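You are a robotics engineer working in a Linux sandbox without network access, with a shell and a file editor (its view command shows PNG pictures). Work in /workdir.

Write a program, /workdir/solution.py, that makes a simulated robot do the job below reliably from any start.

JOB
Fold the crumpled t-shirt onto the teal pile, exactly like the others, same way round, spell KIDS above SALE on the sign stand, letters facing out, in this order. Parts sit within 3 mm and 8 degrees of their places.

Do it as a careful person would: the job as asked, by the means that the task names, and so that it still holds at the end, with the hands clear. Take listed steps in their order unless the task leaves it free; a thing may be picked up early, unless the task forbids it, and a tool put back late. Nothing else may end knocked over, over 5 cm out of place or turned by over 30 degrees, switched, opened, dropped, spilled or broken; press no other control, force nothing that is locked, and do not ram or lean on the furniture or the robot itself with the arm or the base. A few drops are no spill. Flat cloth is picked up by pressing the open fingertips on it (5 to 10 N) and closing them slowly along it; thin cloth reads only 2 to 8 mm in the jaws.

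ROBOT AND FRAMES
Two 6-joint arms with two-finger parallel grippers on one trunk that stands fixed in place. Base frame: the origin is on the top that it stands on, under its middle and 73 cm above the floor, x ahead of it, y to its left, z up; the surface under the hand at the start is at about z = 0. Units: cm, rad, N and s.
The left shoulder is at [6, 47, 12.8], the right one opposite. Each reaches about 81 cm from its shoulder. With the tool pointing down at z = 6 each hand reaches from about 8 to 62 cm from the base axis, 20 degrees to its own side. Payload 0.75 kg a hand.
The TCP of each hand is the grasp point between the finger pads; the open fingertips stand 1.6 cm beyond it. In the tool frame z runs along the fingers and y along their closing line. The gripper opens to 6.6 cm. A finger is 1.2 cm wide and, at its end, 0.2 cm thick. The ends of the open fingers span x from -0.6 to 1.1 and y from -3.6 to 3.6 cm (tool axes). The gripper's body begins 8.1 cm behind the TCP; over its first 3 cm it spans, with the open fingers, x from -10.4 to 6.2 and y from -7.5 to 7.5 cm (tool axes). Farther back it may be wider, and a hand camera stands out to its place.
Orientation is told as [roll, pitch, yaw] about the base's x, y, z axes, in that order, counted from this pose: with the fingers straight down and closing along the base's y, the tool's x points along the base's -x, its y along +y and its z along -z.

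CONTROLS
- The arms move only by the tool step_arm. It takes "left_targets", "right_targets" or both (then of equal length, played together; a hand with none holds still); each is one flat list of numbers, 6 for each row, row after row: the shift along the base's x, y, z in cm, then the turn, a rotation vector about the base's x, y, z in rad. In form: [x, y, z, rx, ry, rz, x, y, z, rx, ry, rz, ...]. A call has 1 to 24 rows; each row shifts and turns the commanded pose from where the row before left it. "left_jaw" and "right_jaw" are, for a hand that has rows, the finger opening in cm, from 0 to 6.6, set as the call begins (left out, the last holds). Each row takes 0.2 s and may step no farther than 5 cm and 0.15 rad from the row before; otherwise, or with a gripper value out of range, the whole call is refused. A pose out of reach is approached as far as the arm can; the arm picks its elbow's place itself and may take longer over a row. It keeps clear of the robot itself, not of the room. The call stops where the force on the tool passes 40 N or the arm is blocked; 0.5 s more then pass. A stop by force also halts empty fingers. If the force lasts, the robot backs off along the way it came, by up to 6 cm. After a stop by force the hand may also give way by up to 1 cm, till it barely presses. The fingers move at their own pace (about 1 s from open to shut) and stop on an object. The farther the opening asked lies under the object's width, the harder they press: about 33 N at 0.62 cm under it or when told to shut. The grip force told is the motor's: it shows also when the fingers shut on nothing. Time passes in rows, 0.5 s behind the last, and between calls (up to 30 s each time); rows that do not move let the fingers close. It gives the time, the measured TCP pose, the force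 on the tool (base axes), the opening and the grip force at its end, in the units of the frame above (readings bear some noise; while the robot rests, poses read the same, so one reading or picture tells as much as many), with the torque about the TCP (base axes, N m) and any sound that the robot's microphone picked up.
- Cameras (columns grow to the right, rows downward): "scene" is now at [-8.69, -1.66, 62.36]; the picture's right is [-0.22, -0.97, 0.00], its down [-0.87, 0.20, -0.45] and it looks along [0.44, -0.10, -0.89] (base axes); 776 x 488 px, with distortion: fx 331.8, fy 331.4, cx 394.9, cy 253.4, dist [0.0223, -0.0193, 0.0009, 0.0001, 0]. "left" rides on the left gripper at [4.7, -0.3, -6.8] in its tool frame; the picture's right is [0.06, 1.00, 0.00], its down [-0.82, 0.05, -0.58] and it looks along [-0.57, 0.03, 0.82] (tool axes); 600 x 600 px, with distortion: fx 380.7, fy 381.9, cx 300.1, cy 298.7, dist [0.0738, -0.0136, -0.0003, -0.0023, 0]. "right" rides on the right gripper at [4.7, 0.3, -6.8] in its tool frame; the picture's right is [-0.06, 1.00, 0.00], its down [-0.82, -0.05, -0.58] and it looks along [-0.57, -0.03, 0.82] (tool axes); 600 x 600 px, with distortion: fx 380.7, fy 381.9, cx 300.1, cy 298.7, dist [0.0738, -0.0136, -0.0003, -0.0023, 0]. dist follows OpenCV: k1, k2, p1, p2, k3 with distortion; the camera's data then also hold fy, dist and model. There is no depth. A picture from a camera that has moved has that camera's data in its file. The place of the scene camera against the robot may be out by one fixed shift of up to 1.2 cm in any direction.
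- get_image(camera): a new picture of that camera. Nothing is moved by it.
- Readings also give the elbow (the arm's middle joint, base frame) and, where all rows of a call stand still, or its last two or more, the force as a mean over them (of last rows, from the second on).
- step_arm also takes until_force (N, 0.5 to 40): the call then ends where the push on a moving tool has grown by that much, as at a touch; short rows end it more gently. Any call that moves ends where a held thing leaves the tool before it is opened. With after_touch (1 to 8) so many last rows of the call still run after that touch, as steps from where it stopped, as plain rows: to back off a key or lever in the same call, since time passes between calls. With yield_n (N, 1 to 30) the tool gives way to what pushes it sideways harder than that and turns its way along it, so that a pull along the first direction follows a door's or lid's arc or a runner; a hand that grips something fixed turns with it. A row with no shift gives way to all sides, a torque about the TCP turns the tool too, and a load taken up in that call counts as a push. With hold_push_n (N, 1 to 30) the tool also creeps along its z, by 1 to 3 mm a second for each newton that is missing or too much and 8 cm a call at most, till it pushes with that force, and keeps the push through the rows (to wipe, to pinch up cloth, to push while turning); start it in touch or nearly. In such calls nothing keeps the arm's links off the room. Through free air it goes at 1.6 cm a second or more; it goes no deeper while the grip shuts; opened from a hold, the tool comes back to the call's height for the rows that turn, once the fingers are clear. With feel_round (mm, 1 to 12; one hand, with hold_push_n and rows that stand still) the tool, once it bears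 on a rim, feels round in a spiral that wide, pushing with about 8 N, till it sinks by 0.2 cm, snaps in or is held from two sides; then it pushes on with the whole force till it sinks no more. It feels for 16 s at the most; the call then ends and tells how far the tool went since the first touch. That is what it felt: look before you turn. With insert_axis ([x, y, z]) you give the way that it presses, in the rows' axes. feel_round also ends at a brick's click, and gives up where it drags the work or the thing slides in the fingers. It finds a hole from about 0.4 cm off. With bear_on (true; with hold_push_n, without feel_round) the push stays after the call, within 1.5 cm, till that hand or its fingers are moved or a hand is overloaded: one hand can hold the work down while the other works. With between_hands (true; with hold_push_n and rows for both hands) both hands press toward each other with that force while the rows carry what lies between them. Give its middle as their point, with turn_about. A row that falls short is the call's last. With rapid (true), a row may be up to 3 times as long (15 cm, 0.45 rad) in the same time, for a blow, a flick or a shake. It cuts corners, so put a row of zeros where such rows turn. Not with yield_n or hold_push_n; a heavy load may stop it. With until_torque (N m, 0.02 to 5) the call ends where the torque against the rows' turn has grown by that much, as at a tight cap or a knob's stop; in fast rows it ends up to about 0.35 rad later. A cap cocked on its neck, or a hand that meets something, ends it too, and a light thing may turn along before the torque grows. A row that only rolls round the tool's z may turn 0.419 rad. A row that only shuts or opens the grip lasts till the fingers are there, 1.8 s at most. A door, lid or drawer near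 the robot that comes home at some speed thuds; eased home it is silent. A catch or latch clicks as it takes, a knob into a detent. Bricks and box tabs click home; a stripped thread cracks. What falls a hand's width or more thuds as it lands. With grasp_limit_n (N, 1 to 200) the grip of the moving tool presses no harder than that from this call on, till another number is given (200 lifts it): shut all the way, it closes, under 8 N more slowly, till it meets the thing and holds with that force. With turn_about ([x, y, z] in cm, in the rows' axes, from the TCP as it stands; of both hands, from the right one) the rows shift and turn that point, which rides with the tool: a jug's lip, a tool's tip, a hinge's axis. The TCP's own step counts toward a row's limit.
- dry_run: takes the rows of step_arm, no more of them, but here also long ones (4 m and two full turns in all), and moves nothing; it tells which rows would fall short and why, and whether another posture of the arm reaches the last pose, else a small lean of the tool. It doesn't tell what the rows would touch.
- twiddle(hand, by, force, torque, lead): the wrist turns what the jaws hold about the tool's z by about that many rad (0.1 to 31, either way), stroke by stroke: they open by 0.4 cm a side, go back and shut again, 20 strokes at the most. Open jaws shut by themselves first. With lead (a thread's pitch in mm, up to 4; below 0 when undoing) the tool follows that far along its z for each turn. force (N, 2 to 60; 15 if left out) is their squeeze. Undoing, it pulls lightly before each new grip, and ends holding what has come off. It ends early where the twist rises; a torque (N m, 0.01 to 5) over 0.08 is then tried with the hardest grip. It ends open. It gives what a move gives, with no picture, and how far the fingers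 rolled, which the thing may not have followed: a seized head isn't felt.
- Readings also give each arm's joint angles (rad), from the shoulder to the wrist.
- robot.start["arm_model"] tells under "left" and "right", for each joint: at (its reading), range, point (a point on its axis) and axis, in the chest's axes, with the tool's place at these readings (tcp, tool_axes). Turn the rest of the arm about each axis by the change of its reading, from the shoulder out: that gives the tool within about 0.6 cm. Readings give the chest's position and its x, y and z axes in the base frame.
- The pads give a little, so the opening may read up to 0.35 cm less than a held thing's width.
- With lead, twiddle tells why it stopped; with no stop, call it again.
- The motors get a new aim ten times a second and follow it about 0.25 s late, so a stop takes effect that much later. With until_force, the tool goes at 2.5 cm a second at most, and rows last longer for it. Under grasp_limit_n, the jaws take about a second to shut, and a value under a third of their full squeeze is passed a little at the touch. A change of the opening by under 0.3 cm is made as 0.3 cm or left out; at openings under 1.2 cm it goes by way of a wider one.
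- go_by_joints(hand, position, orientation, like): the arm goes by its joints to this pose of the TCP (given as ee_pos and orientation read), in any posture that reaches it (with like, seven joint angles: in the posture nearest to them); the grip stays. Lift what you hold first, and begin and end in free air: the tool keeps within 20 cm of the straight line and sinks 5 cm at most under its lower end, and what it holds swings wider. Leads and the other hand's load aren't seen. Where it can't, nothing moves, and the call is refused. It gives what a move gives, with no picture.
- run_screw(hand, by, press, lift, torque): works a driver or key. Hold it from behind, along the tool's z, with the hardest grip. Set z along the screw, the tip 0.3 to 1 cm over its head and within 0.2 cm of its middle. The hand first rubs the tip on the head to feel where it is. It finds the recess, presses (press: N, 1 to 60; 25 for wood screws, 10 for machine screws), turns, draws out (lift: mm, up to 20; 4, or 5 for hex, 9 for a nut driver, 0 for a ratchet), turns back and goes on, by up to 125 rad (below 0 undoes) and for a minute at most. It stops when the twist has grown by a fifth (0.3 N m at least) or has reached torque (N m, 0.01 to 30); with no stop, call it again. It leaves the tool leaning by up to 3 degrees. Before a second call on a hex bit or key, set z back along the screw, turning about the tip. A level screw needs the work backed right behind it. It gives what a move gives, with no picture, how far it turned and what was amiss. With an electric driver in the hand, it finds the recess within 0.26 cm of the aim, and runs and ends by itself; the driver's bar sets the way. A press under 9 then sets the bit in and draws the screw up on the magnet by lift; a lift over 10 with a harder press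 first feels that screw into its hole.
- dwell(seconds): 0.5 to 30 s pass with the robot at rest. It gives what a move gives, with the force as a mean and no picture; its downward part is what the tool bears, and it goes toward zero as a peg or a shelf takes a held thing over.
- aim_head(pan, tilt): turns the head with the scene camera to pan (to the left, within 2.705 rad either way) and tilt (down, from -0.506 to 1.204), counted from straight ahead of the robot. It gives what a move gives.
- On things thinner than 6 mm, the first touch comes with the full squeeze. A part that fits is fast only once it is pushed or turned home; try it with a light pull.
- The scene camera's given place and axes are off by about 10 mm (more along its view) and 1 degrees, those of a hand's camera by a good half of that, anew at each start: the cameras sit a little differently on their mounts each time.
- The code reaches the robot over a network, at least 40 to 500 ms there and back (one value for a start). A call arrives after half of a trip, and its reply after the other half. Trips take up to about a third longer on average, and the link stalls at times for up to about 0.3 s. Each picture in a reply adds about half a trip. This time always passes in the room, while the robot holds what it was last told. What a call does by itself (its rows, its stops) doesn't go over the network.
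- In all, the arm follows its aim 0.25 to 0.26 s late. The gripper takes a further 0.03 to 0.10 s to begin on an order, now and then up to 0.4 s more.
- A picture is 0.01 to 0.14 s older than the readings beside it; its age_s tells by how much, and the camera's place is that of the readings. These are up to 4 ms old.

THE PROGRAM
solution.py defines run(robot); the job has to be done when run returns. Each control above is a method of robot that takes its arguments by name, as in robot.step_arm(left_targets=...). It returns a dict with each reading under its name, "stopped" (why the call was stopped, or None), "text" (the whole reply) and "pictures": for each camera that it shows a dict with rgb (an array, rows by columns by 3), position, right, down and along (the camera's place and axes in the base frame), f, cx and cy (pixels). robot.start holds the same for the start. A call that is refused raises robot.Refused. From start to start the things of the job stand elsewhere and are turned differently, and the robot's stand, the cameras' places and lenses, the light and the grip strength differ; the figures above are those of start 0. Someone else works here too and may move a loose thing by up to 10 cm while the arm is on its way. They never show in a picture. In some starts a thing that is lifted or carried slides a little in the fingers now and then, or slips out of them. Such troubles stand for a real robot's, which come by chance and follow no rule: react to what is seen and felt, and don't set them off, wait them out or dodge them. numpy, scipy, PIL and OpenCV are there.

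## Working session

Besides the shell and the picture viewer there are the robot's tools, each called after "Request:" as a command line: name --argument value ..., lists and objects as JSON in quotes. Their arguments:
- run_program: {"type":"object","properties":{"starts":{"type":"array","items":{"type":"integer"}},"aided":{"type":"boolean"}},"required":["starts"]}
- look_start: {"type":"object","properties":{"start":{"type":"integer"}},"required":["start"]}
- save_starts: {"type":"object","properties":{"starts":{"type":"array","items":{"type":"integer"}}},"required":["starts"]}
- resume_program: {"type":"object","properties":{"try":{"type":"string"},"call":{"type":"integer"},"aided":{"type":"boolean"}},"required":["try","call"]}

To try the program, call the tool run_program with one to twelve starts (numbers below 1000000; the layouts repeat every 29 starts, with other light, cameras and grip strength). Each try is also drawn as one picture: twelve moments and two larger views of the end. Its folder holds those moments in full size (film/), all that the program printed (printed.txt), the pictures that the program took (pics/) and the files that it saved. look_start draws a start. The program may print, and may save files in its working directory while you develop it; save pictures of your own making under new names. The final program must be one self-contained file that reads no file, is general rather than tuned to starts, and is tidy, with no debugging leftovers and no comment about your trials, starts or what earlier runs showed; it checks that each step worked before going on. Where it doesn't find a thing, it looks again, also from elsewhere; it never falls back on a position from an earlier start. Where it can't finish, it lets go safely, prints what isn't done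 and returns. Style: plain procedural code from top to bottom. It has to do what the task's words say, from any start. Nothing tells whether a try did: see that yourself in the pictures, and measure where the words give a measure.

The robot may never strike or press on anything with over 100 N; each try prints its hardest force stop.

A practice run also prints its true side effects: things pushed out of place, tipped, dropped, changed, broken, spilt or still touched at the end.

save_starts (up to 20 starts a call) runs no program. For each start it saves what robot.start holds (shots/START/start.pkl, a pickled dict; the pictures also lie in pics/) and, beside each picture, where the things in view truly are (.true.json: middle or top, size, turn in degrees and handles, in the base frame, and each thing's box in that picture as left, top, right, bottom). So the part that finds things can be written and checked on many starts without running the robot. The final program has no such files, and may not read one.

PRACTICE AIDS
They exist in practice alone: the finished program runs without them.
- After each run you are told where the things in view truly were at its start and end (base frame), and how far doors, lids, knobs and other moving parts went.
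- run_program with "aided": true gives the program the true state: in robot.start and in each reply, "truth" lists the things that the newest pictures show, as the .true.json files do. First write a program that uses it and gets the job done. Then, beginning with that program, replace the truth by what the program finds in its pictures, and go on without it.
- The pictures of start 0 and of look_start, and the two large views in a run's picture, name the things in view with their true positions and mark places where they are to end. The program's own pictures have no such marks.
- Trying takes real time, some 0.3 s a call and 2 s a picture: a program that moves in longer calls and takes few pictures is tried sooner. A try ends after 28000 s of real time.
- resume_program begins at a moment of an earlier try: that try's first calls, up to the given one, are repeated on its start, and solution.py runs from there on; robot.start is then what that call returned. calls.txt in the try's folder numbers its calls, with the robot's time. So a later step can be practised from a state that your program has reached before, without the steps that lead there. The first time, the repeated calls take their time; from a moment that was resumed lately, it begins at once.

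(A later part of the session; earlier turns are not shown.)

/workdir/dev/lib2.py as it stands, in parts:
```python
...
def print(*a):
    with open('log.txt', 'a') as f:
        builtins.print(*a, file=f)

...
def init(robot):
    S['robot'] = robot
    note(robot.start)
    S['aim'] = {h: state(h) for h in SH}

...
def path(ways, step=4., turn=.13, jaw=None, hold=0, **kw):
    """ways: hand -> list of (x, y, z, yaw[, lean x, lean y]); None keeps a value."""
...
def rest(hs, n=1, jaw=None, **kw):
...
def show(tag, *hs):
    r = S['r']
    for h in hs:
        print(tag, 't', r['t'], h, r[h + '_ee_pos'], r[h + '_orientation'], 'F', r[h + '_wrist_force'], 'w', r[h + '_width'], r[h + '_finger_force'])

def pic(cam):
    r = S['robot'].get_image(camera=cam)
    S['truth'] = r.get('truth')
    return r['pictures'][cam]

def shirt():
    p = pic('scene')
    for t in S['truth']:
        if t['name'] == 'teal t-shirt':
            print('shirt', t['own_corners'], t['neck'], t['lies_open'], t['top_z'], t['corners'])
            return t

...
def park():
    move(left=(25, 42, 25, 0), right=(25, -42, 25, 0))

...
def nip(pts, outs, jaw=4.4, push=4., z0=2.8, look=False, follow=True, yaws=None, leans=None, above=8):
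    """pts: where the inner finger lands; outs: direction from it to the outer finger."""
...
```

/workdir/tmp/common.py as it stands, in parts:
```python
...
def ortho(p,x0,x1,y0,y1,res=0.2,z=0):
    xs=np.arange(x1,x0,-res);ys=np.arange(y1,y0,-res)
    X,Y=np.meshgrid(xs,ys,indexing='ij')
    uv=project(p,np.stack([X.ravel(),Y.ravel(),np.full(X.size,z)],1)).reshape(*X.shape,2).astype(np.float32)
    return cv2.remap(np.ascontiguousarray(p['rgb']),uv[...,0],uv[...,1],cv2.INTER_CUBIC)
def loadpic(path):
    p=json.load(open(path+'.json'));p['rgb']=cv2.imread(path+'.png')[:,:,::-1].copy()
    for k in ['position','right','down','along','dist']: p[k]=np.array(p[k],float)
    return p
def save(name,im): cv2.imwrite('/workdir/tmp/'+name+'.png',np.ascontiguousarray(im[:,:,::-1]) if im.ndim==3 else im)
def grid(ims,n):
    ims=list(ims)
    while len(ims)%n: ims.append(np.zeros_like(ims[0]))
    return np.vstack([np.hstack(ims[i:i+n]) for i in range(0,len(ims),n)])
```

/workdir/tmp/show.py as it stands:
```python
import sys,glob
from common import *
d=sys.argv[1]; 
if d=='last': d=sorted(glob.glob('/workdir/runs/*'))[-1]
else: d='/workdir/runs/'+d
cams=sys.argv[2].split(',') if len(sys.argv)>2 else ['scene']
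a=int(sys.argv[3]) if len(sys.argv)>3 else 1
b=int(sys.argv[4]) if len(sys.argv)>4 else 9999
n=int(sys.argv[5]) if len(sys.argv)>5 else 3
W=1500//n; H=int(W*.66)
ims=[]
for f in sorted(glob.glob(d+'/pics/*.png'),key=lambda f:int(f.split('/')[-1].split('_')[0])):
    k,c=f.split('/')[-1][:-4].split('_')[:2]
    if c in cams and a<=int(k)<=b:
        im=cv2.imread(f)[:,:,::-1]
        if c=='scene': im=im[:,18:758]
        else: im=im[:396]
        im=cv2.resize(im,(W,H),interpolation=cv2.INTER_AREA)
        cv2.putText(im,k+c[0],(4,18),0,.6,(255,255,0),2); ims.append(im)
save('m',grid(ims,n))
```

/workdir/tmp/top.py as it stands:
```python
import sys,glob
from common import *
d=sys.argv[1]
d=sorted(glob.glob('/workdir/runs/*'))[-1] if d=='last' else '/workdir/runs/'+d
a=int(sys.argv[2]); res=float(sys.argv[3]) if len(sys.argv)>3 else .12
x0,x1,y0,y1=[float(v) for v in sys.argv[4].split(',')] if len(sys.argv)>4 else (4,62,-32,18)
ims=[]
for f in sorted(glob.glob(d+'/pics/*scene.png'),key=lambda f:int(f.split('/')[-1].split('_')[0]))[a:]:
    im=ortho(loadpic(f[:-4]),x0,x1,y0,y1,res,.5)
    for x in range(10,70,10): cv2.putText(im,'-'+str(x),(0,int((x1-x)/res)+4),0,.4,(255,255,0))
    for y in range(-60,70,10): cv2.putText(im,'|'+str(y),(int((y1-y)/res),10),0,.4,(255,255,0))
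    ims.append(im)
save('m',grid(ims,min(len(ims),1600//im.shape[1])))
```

Request:
resume_program --try "013_start7" --call 133 --aided true

```text
start 7: the program ran to its end; ended at 252 s after 21 calls; force stops 0; side effects: none; picture: runs/021_start7/film.png
truly, at the start (base frame, cm): teal t-shirt middle [30.2, -8.1, 3.0], its own corners (two of the hem, then the upper outer ends) [[31.0, -15.2, 0.2], [30.4, -9.7, 0.1], [40.4, -4.5, 0.1], [22.7, -14.1, 0.1]], the middle of its top edge [32.9, 0.6, 0.4], 20% lying open; sign stand middle [31.8, 18.2, 2.7], turned -34.0 degrees; letter block middle [37.7, -41.7, 2.0], turned 80.0 degrees; letter block middle [33.1, -45.6, 2.0], turned -87.0 degrees; letter block middle [39.9, -50.8, 2.0], turned -99.0 degrees; letter block middle [33.1, -35.2, 2.0], turned -83.0 degrees; letter block middle [25.7, -50.7, 1.5], turned -174.0 degrees; letter block middle [39.9, -45.6, 2.0], turned -83.0 degrees; letter block middle [33.1, -40.4, 2.0], turned -99.0 degrees; letter block middle [39.9, -35.2, 2.0], turned -99.0 degrees; folded teal t-shirt middle [32.3, 42.5, 3.1], turned -89.0 degrees; folded teal t-shirt middle [32.5, 42.1, 1.0], turned -90.0 degrees; sorting tub middle [60.3, 36.1, 3.0], turned -95.0 degrees; letter tray middle [36.5, -43.0, 0.6], turned -90.0 degrees; orange shorts middle [56.7, -47.9, 3.6], its own corners (two of the hem, then the upper outer ends) [[61.5, -51.9, 0.5], [59.5, -40.9, 0.5], [61.8, -39.2, 3.0], [65.8, -52.2, 0.9]], the middle of its top edge [57.5, -39.4, 4.9], 19% lying open
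truly, at the end (base frame, cm): teal t-shirt middle [48.3, -8.8, 1.4], its own corners (two of the hem, then the upper outer ends) [[58.8, -16.6, 1.4], [58.7, -3.9, 1.4], [50.5, -2.2, 0.8], [40.8, -20.8, 0.1]], the middle of its top edge [56.8, -7.4, 0.8], 31% lying open; sign stand middle [31.8, 18.2, 2.7], turned -34.0 degrees; letter block middle [37.7, -41.7, 2.0], turned 80.0 degrees; letter block middle [33.1, -45.6, 2.0], turned -87.0 degrees; letter block middle [39.9, -50.8, 2.0], turned -99.0 degrees; letter block middle [33.1, -35.2, 2.0], turned -83.0 degrees; letter block middle [25.7, -50.7, 1.5], turned -174.0 degrees; letter block middle [39.9, -45.6, 2.0], turned -83.0 degrees; letter block middle [33.1, -40.4, 2.0], turned -99.0 degrees; letter block middle [39.9, -35.2, 2.0], turned -99.0 degrees; folded teal t-shirt middle [32.3, 42.5, 3.1], turned -89.0 degrees; folded teal t-shirt middle [32.5, 42.1, 1.0], turned -90.0 degrees; letter tray middle [36.5, -43.0, 0.6], turned -90.0 degrees; orange shorts middle [56.7, -47.9, 3.6], its own corners (two of the hem, then the upper outer ends) [[61.5, -51.9, 0.5], [59.5, -40.9, 0.5], [61.8, -39.2, 3.0], [65.8, -52.2, 0.9]], the middle of its top edge [57.5, -39.4, 4.9], 19% lying open; sorting tub middle [56.5, -47.0, 3.0], turned -90.0 degrees; sorting tub middle [60.3, 36.1, 3.0], turned -95.0 degrees
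```

```bash
cd /workdir; cat runs/021_start7/log.txt; tail -1 runs/021_start7/calls.txt; cd tmp; python top.py last -1 0.06 24,66,-30,12; cp m.png m1.png; python show.py last scene,left,right 0 9999 4
```

```text
down t 234.8 left [16.43, -1.64, 2.03] [0.0, -0.745, -1.573] F [-0.1, 2.8, 4.3] w 4.97 0.0
down t 234.8 right [16.24, -15.02, 2.37] [-0.061, -0.702, 1.596] F [-0.8, -0.2, 1.5] w 5.02 0.1
shut t 236.8 left [18.76, -1.88, 2.13] [0.0, -0.747, -1.573] F [-1.5, 1.6, 6.4] w 0.39 10.0
shut t 236.8 right [18.42, -15.05, 2.02] [-0.056, -0.695, 1.596] F [-2.6, -2.3, 2.3] w 0.18 30.0
low t 243.9 left [54.89, -1.38, 3.59] [0.273, -0.637, -1.667] F [-6.4, 4.4, 2.4] w 0.36 9.5
low t 243.9 right [54.75, -15.21, 3.95] [-0.199, -0.591, 1.632] F [-4.8, -1.8, 0.9] w 0.18 29.7
SHORT left [50.  -1.5 14. ] [50.12 -1.16 11.34] []
shirt [[58.8, -16.6, 1.4], [58.7, -3.9, 1.4], [50.5, -2.2, 0.8], [40.8, -20.8, 0.1]] [56.8, -7.4, 0.8] 0.31 5.0 [[40.4, 1.8, 0.7], [39.7, -20.7, 0.8], [58.3, -18.6, 0.2], [59.2, 0.1, 2.1]]
154 252.2 s get_image
```

View /workdir/tmp/m.png

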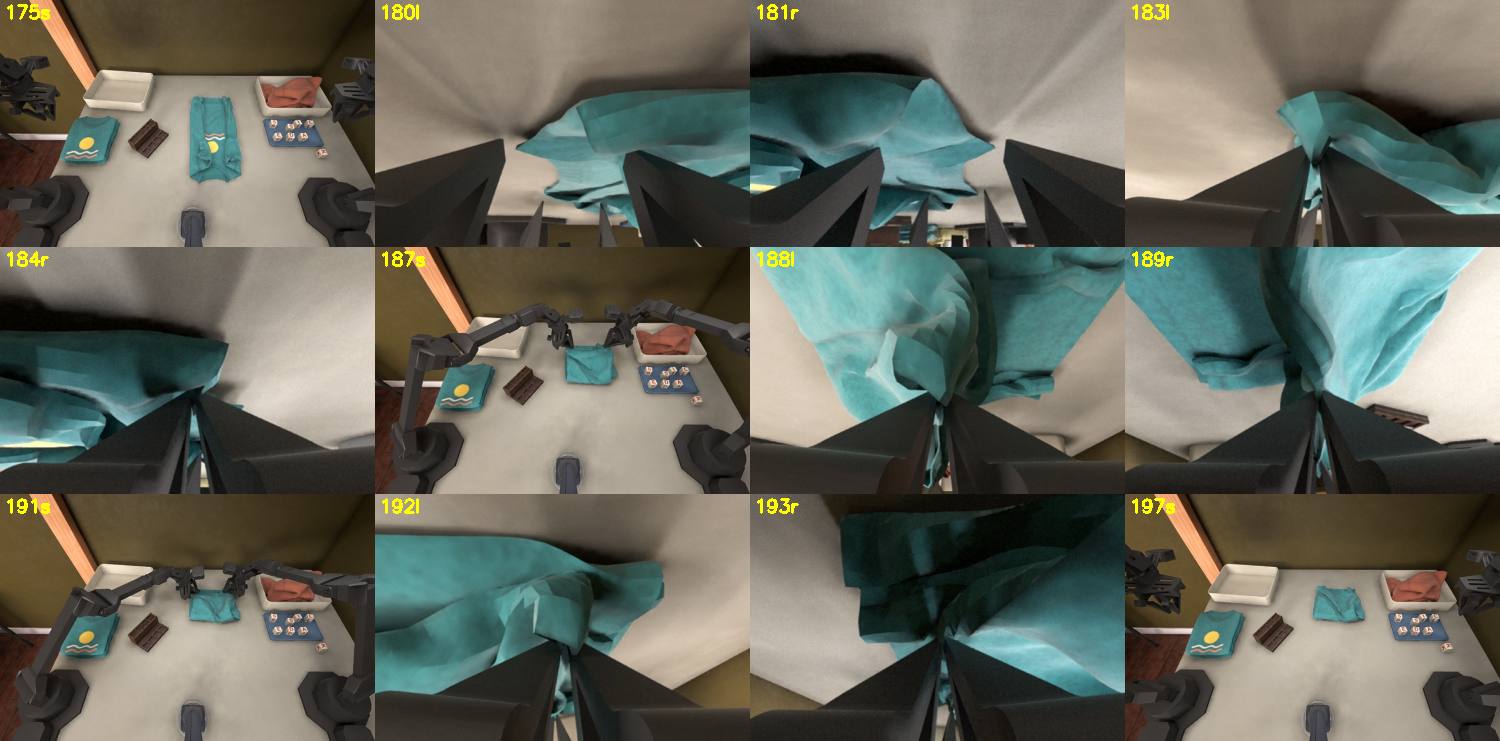

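View /workdir/tmp/m1.png

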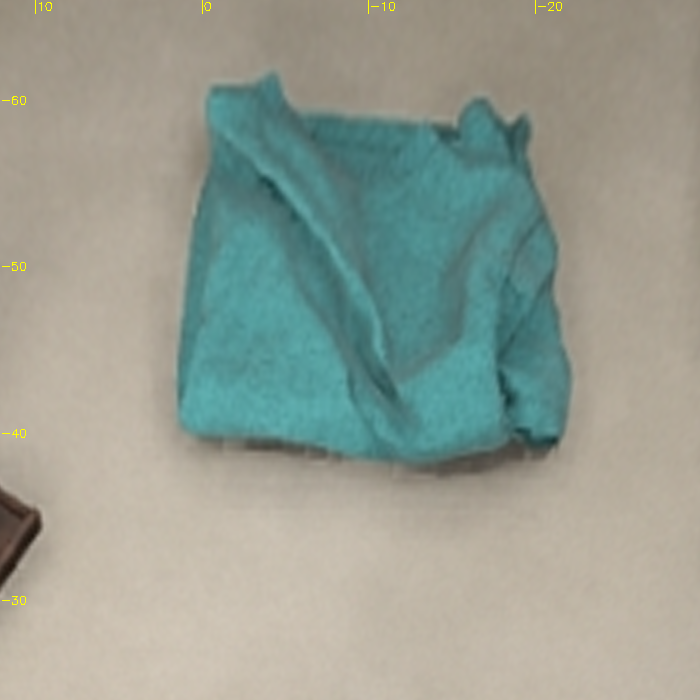

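```bash
cd /workdir
cat > dev/e19.py <<'EOF'

def run(robot):
    init(robot)
    H = ('left', 'right')
    c = -9.0
    def both(l, c):
        return {'left': [(x, c + w, z, -a, lx, -ly) for x, z, w, a, lx, ly in l], 'right': [(x, c - w, z, a, lx, ly) for x, z, w, a, lx, ly in l]}
    P = np.pi
    path(both([(24, 14, 14, P, 0, .3)], c))
    nip({'left': (18.2, c + 6.0), 'right': (18.2, c - 6.2)}, {'left': Y, 'right': -Y}, jaw=4.8, yaws={'left': -P, 'right': P}, leans={'left': (0, -.2), 'right': (0, .2)}, look=True, z0=2.6)
    path(both([(19.5, 5, 6.6, P - .3, 0, .5), (23, 8.5, 7, P - .9, 0, .75), (30, 14.5, 7, P - 1.4, 0, .75), (37.5, 20, 7, P / 2, 0, .75), (45, 14, 7, 1.2, 0, .75)], c), step=2.5)
    pic('scene'); pic('left'); pic('right')
    path(both([(52, 7.5, 7, .5, 0, .75), (55.5, 3.8, 7, 0, 0, .7)], c), step=2.5)
    show('low', *H)
    pic('scene'); pic('left'); pic('right')
    rest(H, jaw=2)
    path(both([(55.5, 5, 11.5, 0, 0, .7), (52, 14, 14, 0, 0, .6)], c), step=2)
    park()
    shirt()
EOF
cat dev/lib2.py dev/e19.py > solution.py
```

```text
(no output)
```

Request:
resume_program --try "013_start7" --call 133 --aided true

```text
start 7: the program ran to its end; ended at 256 s after 22 calls; force stops 0; side effects: none; picture: runs/022_start7/film.png
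truly, at the start (base frame, cm): teal t-shirt middle [30.2, -8.1, 3.0], its own corners (two of the hem, then the upper outer ends) [[31.0, -15.2, 0.2], [30.4, -9.7, 0.1], [40.4, -4.5, 0.1], [22.7, -14.1, 0.1]], the middle of its top edge [32.9, 0.6, 0.4], 20% lying open; sign stand middle [31.8, 18.2, 2.7], turned -34.0 degrees; letter block middle [37.7, -41.7, 2.0], turned 80.0 degrees; letter block middle [33.1, -45.6, 2.0], turned -87.0 degrees; letter block middle [39.9, -50.8, 2.0], turned -99.0 degrees; letter block middle [33.1, -35.2, 2.0], turned -83.0 degrees; letter block middle [25.7, -50.7, 1.5], turned -174.0 degrees; letter block middle [39.9, -45.6, 2.0], turned -83.0 degrees; letter block middle [33.1, -40.4, 2.0], turned -99.0 degrees; letter block middle [39.9, -35.2, 2.0], turned -99.0 degrees; folded teal t-shirt middle [32.3, 42.5, 3.1], turned -89.0 degrees; folded teal t-shirt middle [32.5, 42.1, 1.0], turned -90.0 degrees; sorting tub middle [60.3, 36.1, 3.0], turned -95.0 degrees; letter tray middle [36.5, -43.0, 0.6], turned -90.0 degrees; orange shorts middle [56.7, -47.9, 3.6], its own corners (two of the hem, then the upper outer ends) [[61.5, -51.9, 0.5], [59.5, -40.9, 0.5], [61.8, -39.2, 3.0], [65.8, -52.2, 0.9]], the middle of its top edge [57.5, -39.4, 4.9], 19% lying open
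truly, at the end (base frame, cm): teal t-shirt middle [47.2, -7.5, 1.4], its own corners (two of the hem, then the upper outer ends) [[56.9, -21.1, 0.6], [57.3, -0.5, 1.1], [48.3, -2.5, 0.8], [46.8, -17.9, 2.2]], the middle of its top edge [57.6, -5.0, 0.7], 32% lying open; sign stand middle [31.8, 18.2, 2.7], turned -34.0 degrees; letter block middle [37.7, -41.7, 2.0], turned 80.0 degrees; letter block middle [33.1, -45.6, 2.0], turned -87.0 degrees; letter block middle [39.9, -50.8, 2.0], turned -99.0 degrees; letter block middle [33.1, -35.2, 2.0], turned -83.0 degrees; letter block middle [25.7, -50.7, 1.5], turned -174.0 degrees; letter block middle [39.9, -45.6, 2.0], turned -83.0 degrees; letter block middle [33.1, -40.4, 2.0], turned -99.0 degrees; letter block middle [39.9, -35.2, 2.0], turned -99.0 degrees; folded teal t-shirt middle [32.3, 42.5, 3.1], turned -89.0 degrees; folded teal t-shirt middle [32.5, 42.1, 1.0], turned -90.0 degrees; letter tray middle [36.5, -43.0, 0.6], turned -90.0 degrees; orange shorts middle [56.7, -47.9, 3.6], its own corners (two of the hem, then the upper outer ends) [[61.5, -51.9, 0.5], [59.5, -40.9, 0.5], [61.8, -39.2, 3.0], [65.8, -52.2, 0.9]], the middle of its top edge [57.5, -39.4, 4.9], 19% lying open; sorting tub middle [56.5, -47.0, 3.0], turned -90.0 degrees; sorting tub middle [60.3, 36.1, 3.0], turned -95.0 degrees
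```

```bash
cd /workdir; cat runs/022_start7/log.txt; tail -1 runs/022_start7/calls.txt; cd tmp; python top.py last -1 0.06 24,66,-30,12; cp m.png m1.png; python show.py last scene,left,right 0 9999 4
```

```text
down t 237.3 left [18.34, -0.53, 2.07] [0.194, -0.005, -3.14] F [-0.9, 2.8, 8.6] w 4.78 0.0
down t 237.3 right [18.11, -17.63, 2.42] [-0.194, -0.01, 3.138] F [-0.2, 1.0, 1.0] w 4.84 0.1
shut t 239.4 left [18.45, -2.77, 1.75] [0.192, -0.004, -3.142] F [-1.5, 5.4, 4.7] w 0.6 24.1
shut t 239.4 right [17.99, -15.39, 1.97] [-0.19, -0.012, 3.142] F [-1.1, -2.8, 4.5] w 0.31 29.4
low t 247.9 left [55.13, -1.81, 3.4] [-0.825, -0.117, 0.038] F [-7.3, 4.5, 1.5] w 0.57 22.4
low t 247.9 right [54.93, -15.87, 3.66] [0.689, 0.003, 0.005] F [-5.9, -2.6, -0.3] w 0.29 29.6
SHORT left [52.  5. 14.] [52.26  5.36 12.14] []
shirt [[56.9, -21.1, 0.6], [57.3, -0.5, 1.1], [48.3, -2.5, 0.8], [46.8, -17.9, 2.2]] [57.6, -5.0, 0.7] 0.32 4.7 [[38.7, 2.6, 0.9], [38.4, -18.4, 1.8], [56.9, -21.1, 0.6], [58.1, 2.5, 0.6]]
155 256.1 s get_image
```

View /workdir/tmp/m.png

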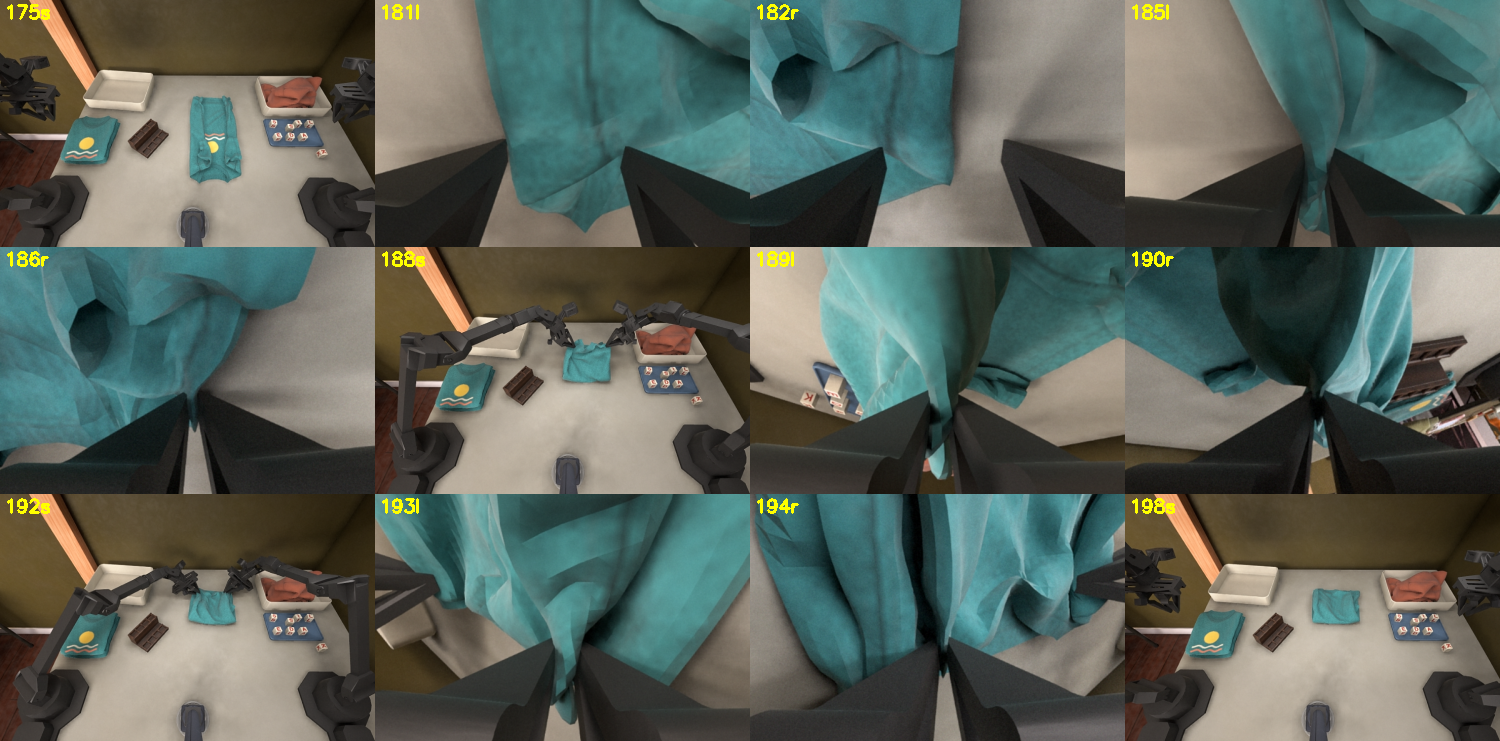

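View /workdir/tmp/m1.png

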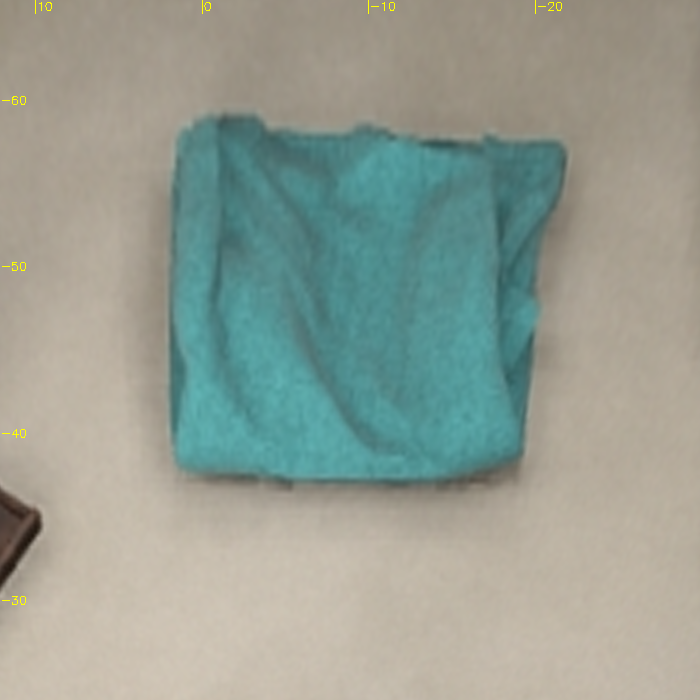

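```bash
cd /workdir
cd tmp; python - <<'EOF'
from common import *
import glob
ims=[]
for r in ('006_start7','007_start7','008_start7','010_start7','011_start7','012_start7'):
    fs=sorted(glob.glob(f'/workdir/runs/{r}/pics/*scene.png'),key=lambda f:int(f.split('/')[-1].split('_')[0]))
    print(r,[f.split('/')[-1].split('_')[0] for f in fs], open(f'/workdir/runs/{r}/calls.txt').read().split('\n')[-2])
    for f in fs[-1:]:
        im=ortho(loadpic(f[:-4]),2,66,-38,26,.125,.5)
        cv2.putText(im,r[:3]+' '+f.split('/')[-1][:3],(5,20),0,.7,(255,255,0),2)
        ims.append(im)
save('m',grid(ims,3))
import json
for s in range(29):
    t=json.load(open(f'/workdir/shots/{s}/pics/000_scene.true.json'))['things']
    g=lambda n:[(x['centre'][:2],x['yaw']) for x in t if x['name']==n]
    print(s,g('sorting tub'),g('letter tray'))
EOF
```

```text
006_start7 ['031', '032', '043', '045', '052'] 42 65.8 s get_image
007_start7 ['055', '068', '071', '079'] 62 98.8 s get_image
008_start7 ['082', '092', '098'] 75 126.9 s get_image
010_start7 ['100', '108', '114'] 87 150.9 s get_image
011_start7 ['110', '116'] 87 152.0 s get_image
012_start7 ['118', '131', '140', '150'] 115 197.8 s get_image
0 [([56.5, -37.0], -90.0)] [([36.5, -33.0], -90.0)]
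1 [] [([36.5, -38.0], -90.0)]
2 [([56.5, -42.0], -90.0)] [([36.5, -38.0], -90.0)]
3 [([56.5, 42.0], -90.0), ([56.5, -42.0], -90.0)] [([36.5, -38.0], -90.0)]
4 [([59.9, 34.8], -92.0), ([56.5, -47.0], -90.0)] [([36.5, -43.0], -90.0)]
5 [([56.5, -37.0], -90.0)] [([36.5, -33.0], -90.0)]
6 [([61.2, 32.3], -95.0)] [([36.5, -43.0], -90.0)]
7 [([60.3, 36.1], -95.0)] [([36.5, -43.0], -90.0)]
8 [([56.5, -42.0], -90.0)] [([35.8, -36.1], -85.0)]
9 [([56.5, -42.0], -90.0)] [([36.5, -38.0], -90.0)]
10 [([56.5, -37.0], -90.0)] [([36.5, -33.0], -90.0)]
11 [([57.3, 37.5], -90.0)] [([36.5, -33.0], -90.0)]
12 [([56.5, -37.0], -90.0)] [([36.5, -33.0], -90.0)]
13 [([59.6, 36.6], -87.0), ([56.5, -42.0], -90.0)] [([36.5, -38.0], -90.0)]
14 [([56.5, -37.0], -90.0)] [([36.5, -33.0], -90.0)]
15 [([56.5, -42.0], -90.0), ([58.2, 32.0], -96.0)] [([36.5, -38.0], -90.0)]
16 [([58.0, 33.0], -93.0), ([56.5, -47.0], -90.0)] [([35.1, -41.4], -90.0)]
17 [([56.5, -37.0], -90.0)] [([36.5, -33.0], -90.0)]
18 [([58.6, 36.0], -90.0)] [([36.5, -43.0], -90.0)]
19 [([56.5, -37.0], -90.0)] [([35.4, -34.4], -94.0)]
20 [([51.5, -42.0], -90.0)] [([31.5, -38.0], -90.0)]
21 [([56.5, -37.0], -90.0)] [([36.5, -33.0], -90.0)]
22 [([56.5, -37.0], -90.0)] [([36.4, -33.2], -92.0)]
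23 [([56.5, -37.0], -90.0), ([59.8, 39.8], -80.0)] [([36.5, -33.0], -90.0)]
24 [([56.5, -47.0], -90.0), ([62.4, 32.4], -92.0)] [([35.7, -41.6], -88.0)]
25 [([56.5, -37.0], -90.0)] [([36.5, -33.0], -90.0)]
26 [([56.5, -47.0], -90.0), ([60.8, 36.2], -84.0)] [([36.5, -43.0], -90.0)]
27 [([56.5, -37.0], -90.0)] [([36.1, -32.6], -88.0)]
28 [([60.1, 34.8], -94.0), ([56.5, -47.0], -90.0)] [([36.5, -43.0], -90.0)]
```

View /workdir/tmp/m.png

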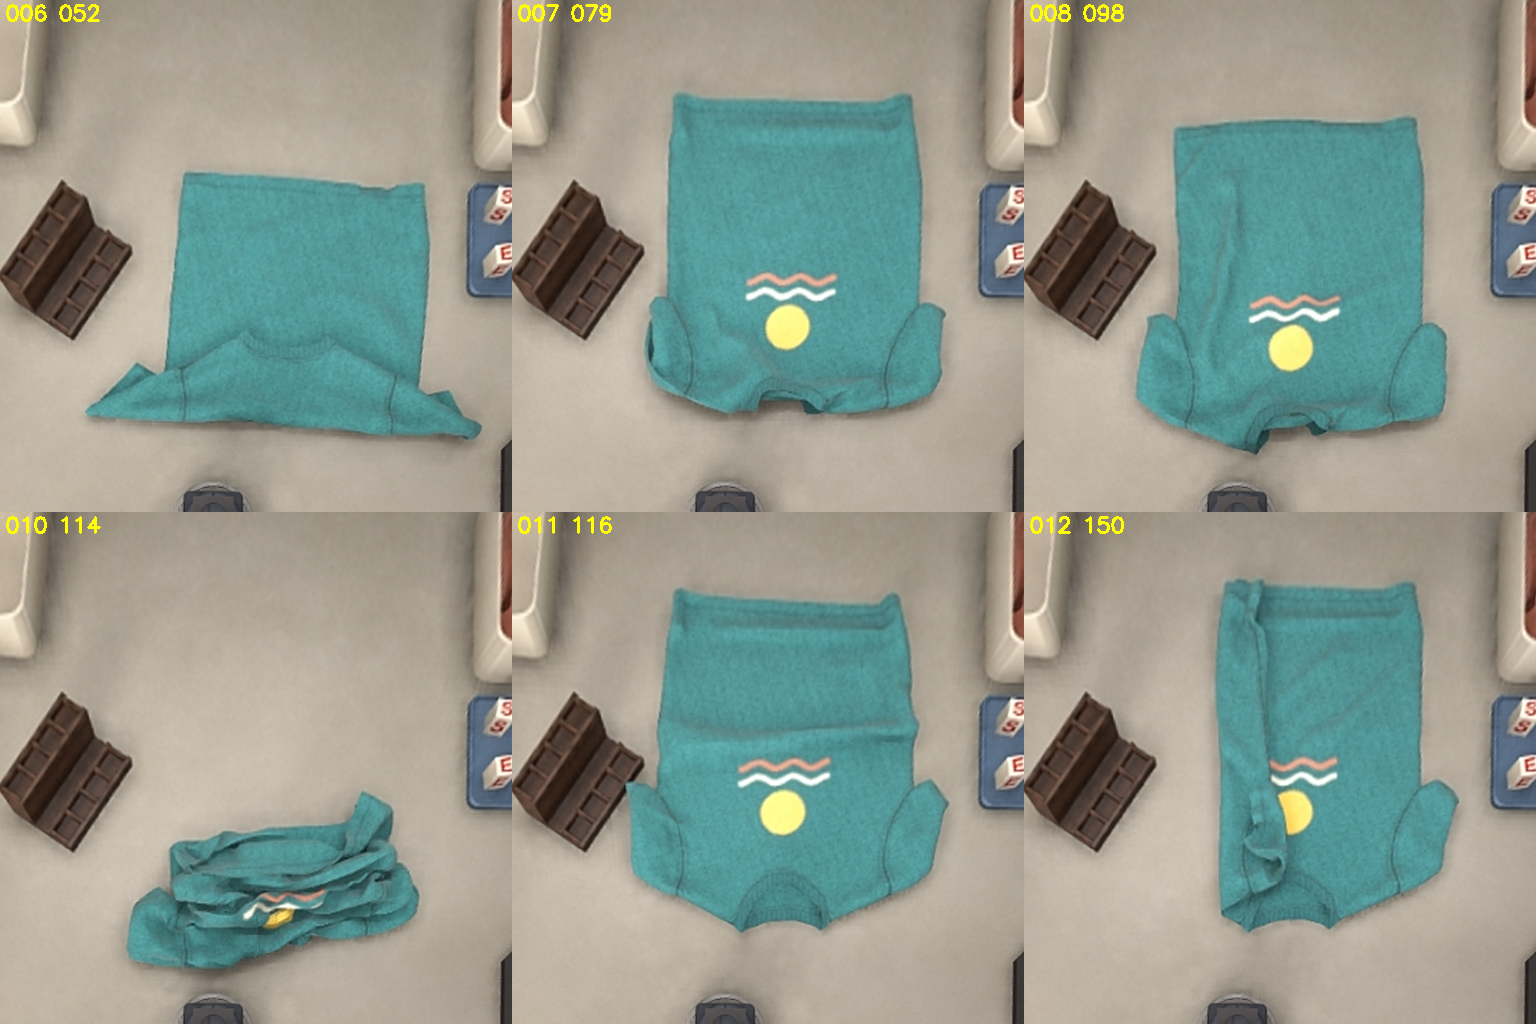

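```bash
cd /workdir; cat runs/009_start0/solution.py | sed -n '/^def run/,$p'; python - <<'EOF'
import pickle,numpy as np
d=pickle.load(open('/workdir/runs/009_start0/data.pkl','rb'))
print(type(d),len(d))
e=d[0]
print(type(e), e.keys() if isinstance(e,dict) else [type(x) for x in e])
EOF
ls runs/009_start0/pics | head -50; cat runs/009_start0/pics/000_left.json
```

```text
def run(robot):
    import re
    init(robot)
    park()
    first = abs(robot.start['left_ee_pos'][0] - 34.16) < .1
    if first:
        for yaw in (0, -45, -90, -135, 45):
            for z in (2, 20, 45):
                out = []
                for y in (24, 16, 8, 0, -8, -16, -24):
                    xs = np.arange(26, 2, -1.)
                    r = dry('left', [nat('left', [x, y, z], np.radians(yaw)) for x in xs])
                    m = re.search(r'row (\d+)', r['text'])
                    out.append(int(xs[int(m.group(1)) - 1]) if m else 0)
                    if z == 2 and y == 0 and yaw == 0: print(r)
                print(yaw, z, out)
    data = []
    for x, y, z, yaw in [(33, -33, 20, 0), (33, -40, 14, 0), (36, -36, 12, 60), (36, -36, 12, -60), (38, -36, 12, 120), (36, -38, 9, 0), (30, -30, 18, -30)]:
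        move(right=nat('right', (x, y, z), np.radians(yaw)), left=nat('left', (x, 26, z + 3), np.radians(-yaw)))
        pr = pic('right'); t = S['truth']; pl = pic('left')
        data.append(dict(r={k: v for k, v in S['r'].items() if k != 'pictures'}, right=pr, left=pl, truth=t + S['truth']))
    pickle.dump(data, open('data.pkl', 'wb'))
<class 'list'> 7
<class 'dict'> dict_keys(['r', 'right', 'left', 'truth'])
000_left.json
000_left.png
000_right.json
000_right.png
000_scene.json
000_scene.png
112_right.json
112_right.png
113_left.json
113_left.png
115_right.json
115_right.png
116_left.json
116_left.png
118_right.json
118_right.png
119_left.json
119_left.png
122_right.json
122_right.png
123_left.json
123_left.png
127_right.json
127_right.png
128_left.json
128_left.png
131_right.json
131_right.png
132_left.json
132_left.png
134_right.json
134_right.png
135_left.json
135_left.png
{"position": [29.47, 8.22, 30.21], "right": [-0.0542, 0.9985, 0.012], "down": [0.823, 0.0378, 0.5669], "along": [0.5655, 0.0406, -0.8238], "f": 380.7, "cx": 300.1, "cy": 298.7, "fy": 381.9, "dist": [0.0738, -0.0136, -0.0003, -0.0023, 0], "model": "radial", "age_s": 0.034}
```

```bash
cd /workdir/tmp; python - <<'EOF'
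from common import *
ims=[]
for s in (0,9,21):
    d=pickle.load(open(f'/workdir/runs/009_start{s}/data.pkl','rb'))
    for i in (0,2,5):
        ims.append(cv2.resize(d[i]['right']['rgb'],(400,400),interpolation=cv2.INTER_AREA))
    ims.append(cv2.resize(d[0]['left']['rgb'],(400,400),interpolation=cv2.INTER_AREA))
save('m',grid(ims,4))
print([ (t['name'],t['centre'],t.get('yaw'),t['box']) for t in d[2]['truth']])
EOF
```

```text
Traceback (most recent call last):
  File "<stdin>", line 9, in <module>
KeyError: 'box'
```

View /workdir/tmp/m.png

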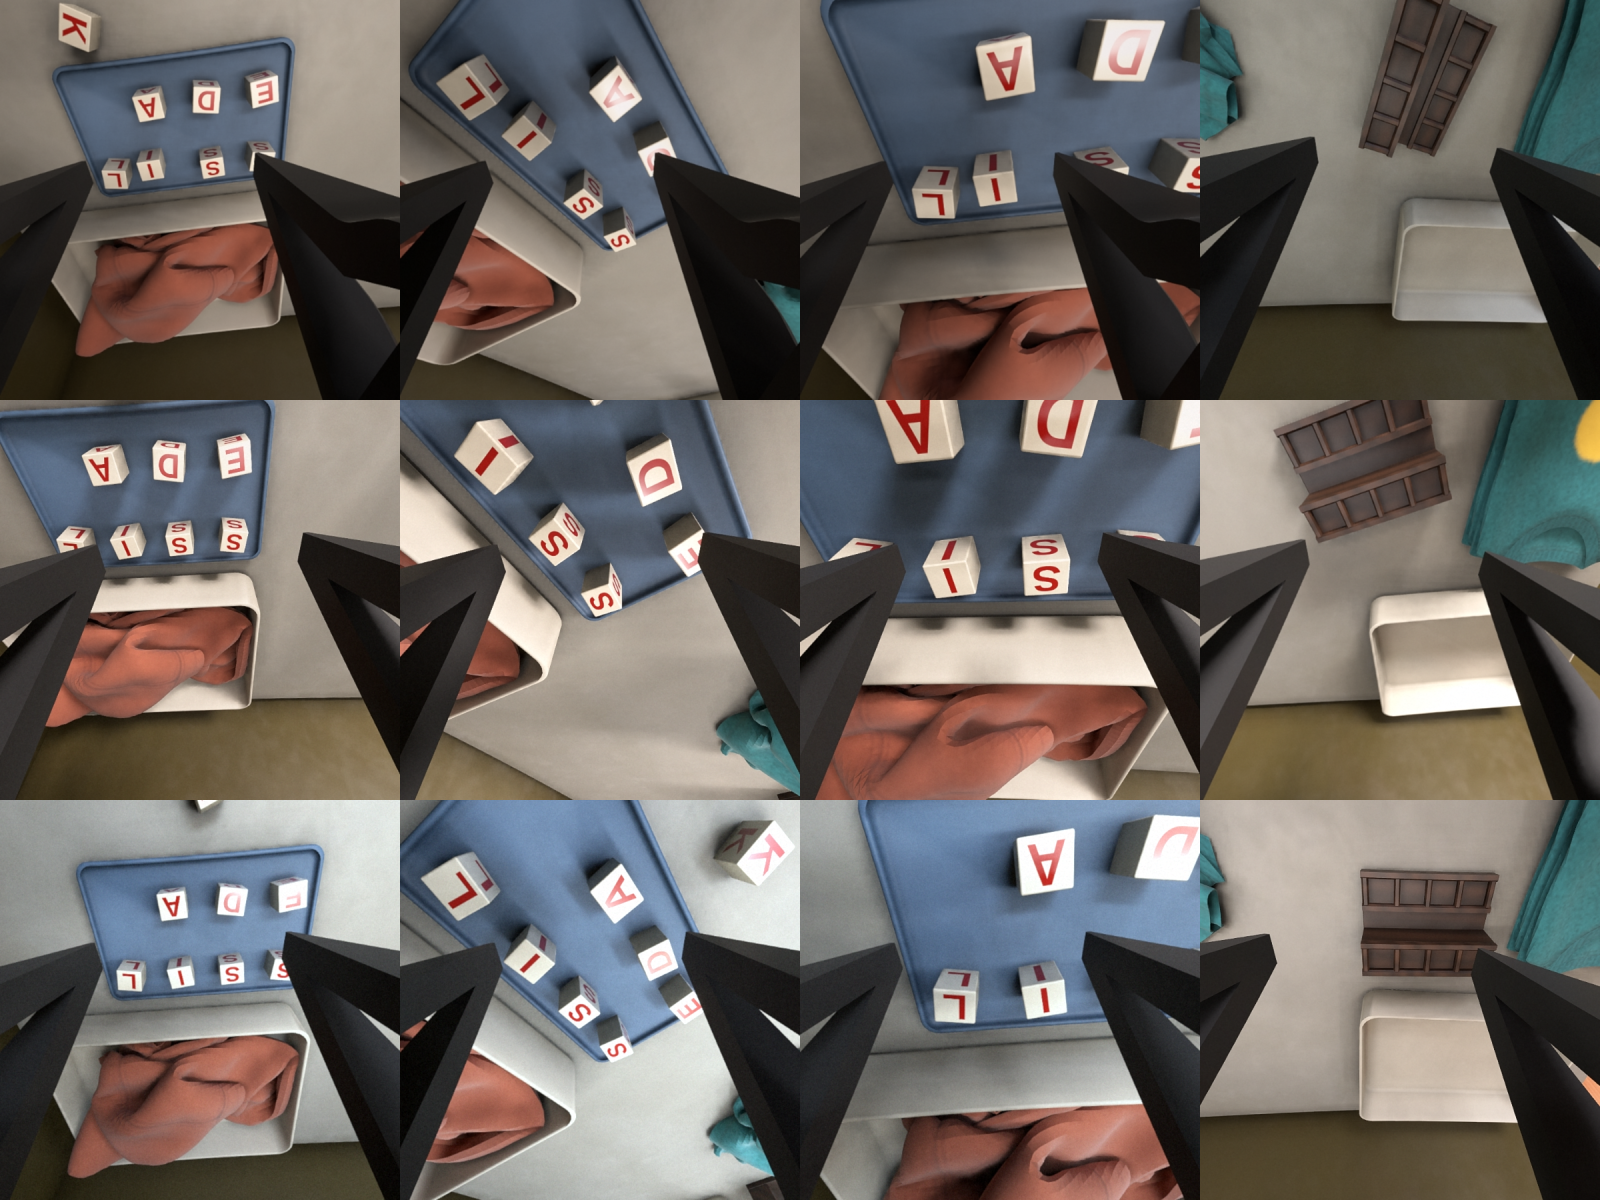

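```bash
cd /workdir/tmp; ls ../runs/004_start4/pics | grep png; python - <<'EOF'
from common import *
d0=pickle.load(open('/workdir/runs/009_start9/data.pkl','rb'))
d1=pickle.load(open('/workdir/runs/009_start21/data.pkl','rb'))
g=lambda im:(255*(im/255.)**.6).astype(np.uint8)
ims=[g(d0[i]['left']['rgb'][:450]) for i in (2,3,4)]+[g(d1[i]['left']['rgb'][:450]) for i in (2,4,5)]
save('m',grid(ims,3))
EOF
```

```text
000_left.png
000_right.png
000_scene.png
002_left.png
003_right.png
007_left.png
008_right.png
011_left.png
013_left.png
020_scene.png
```

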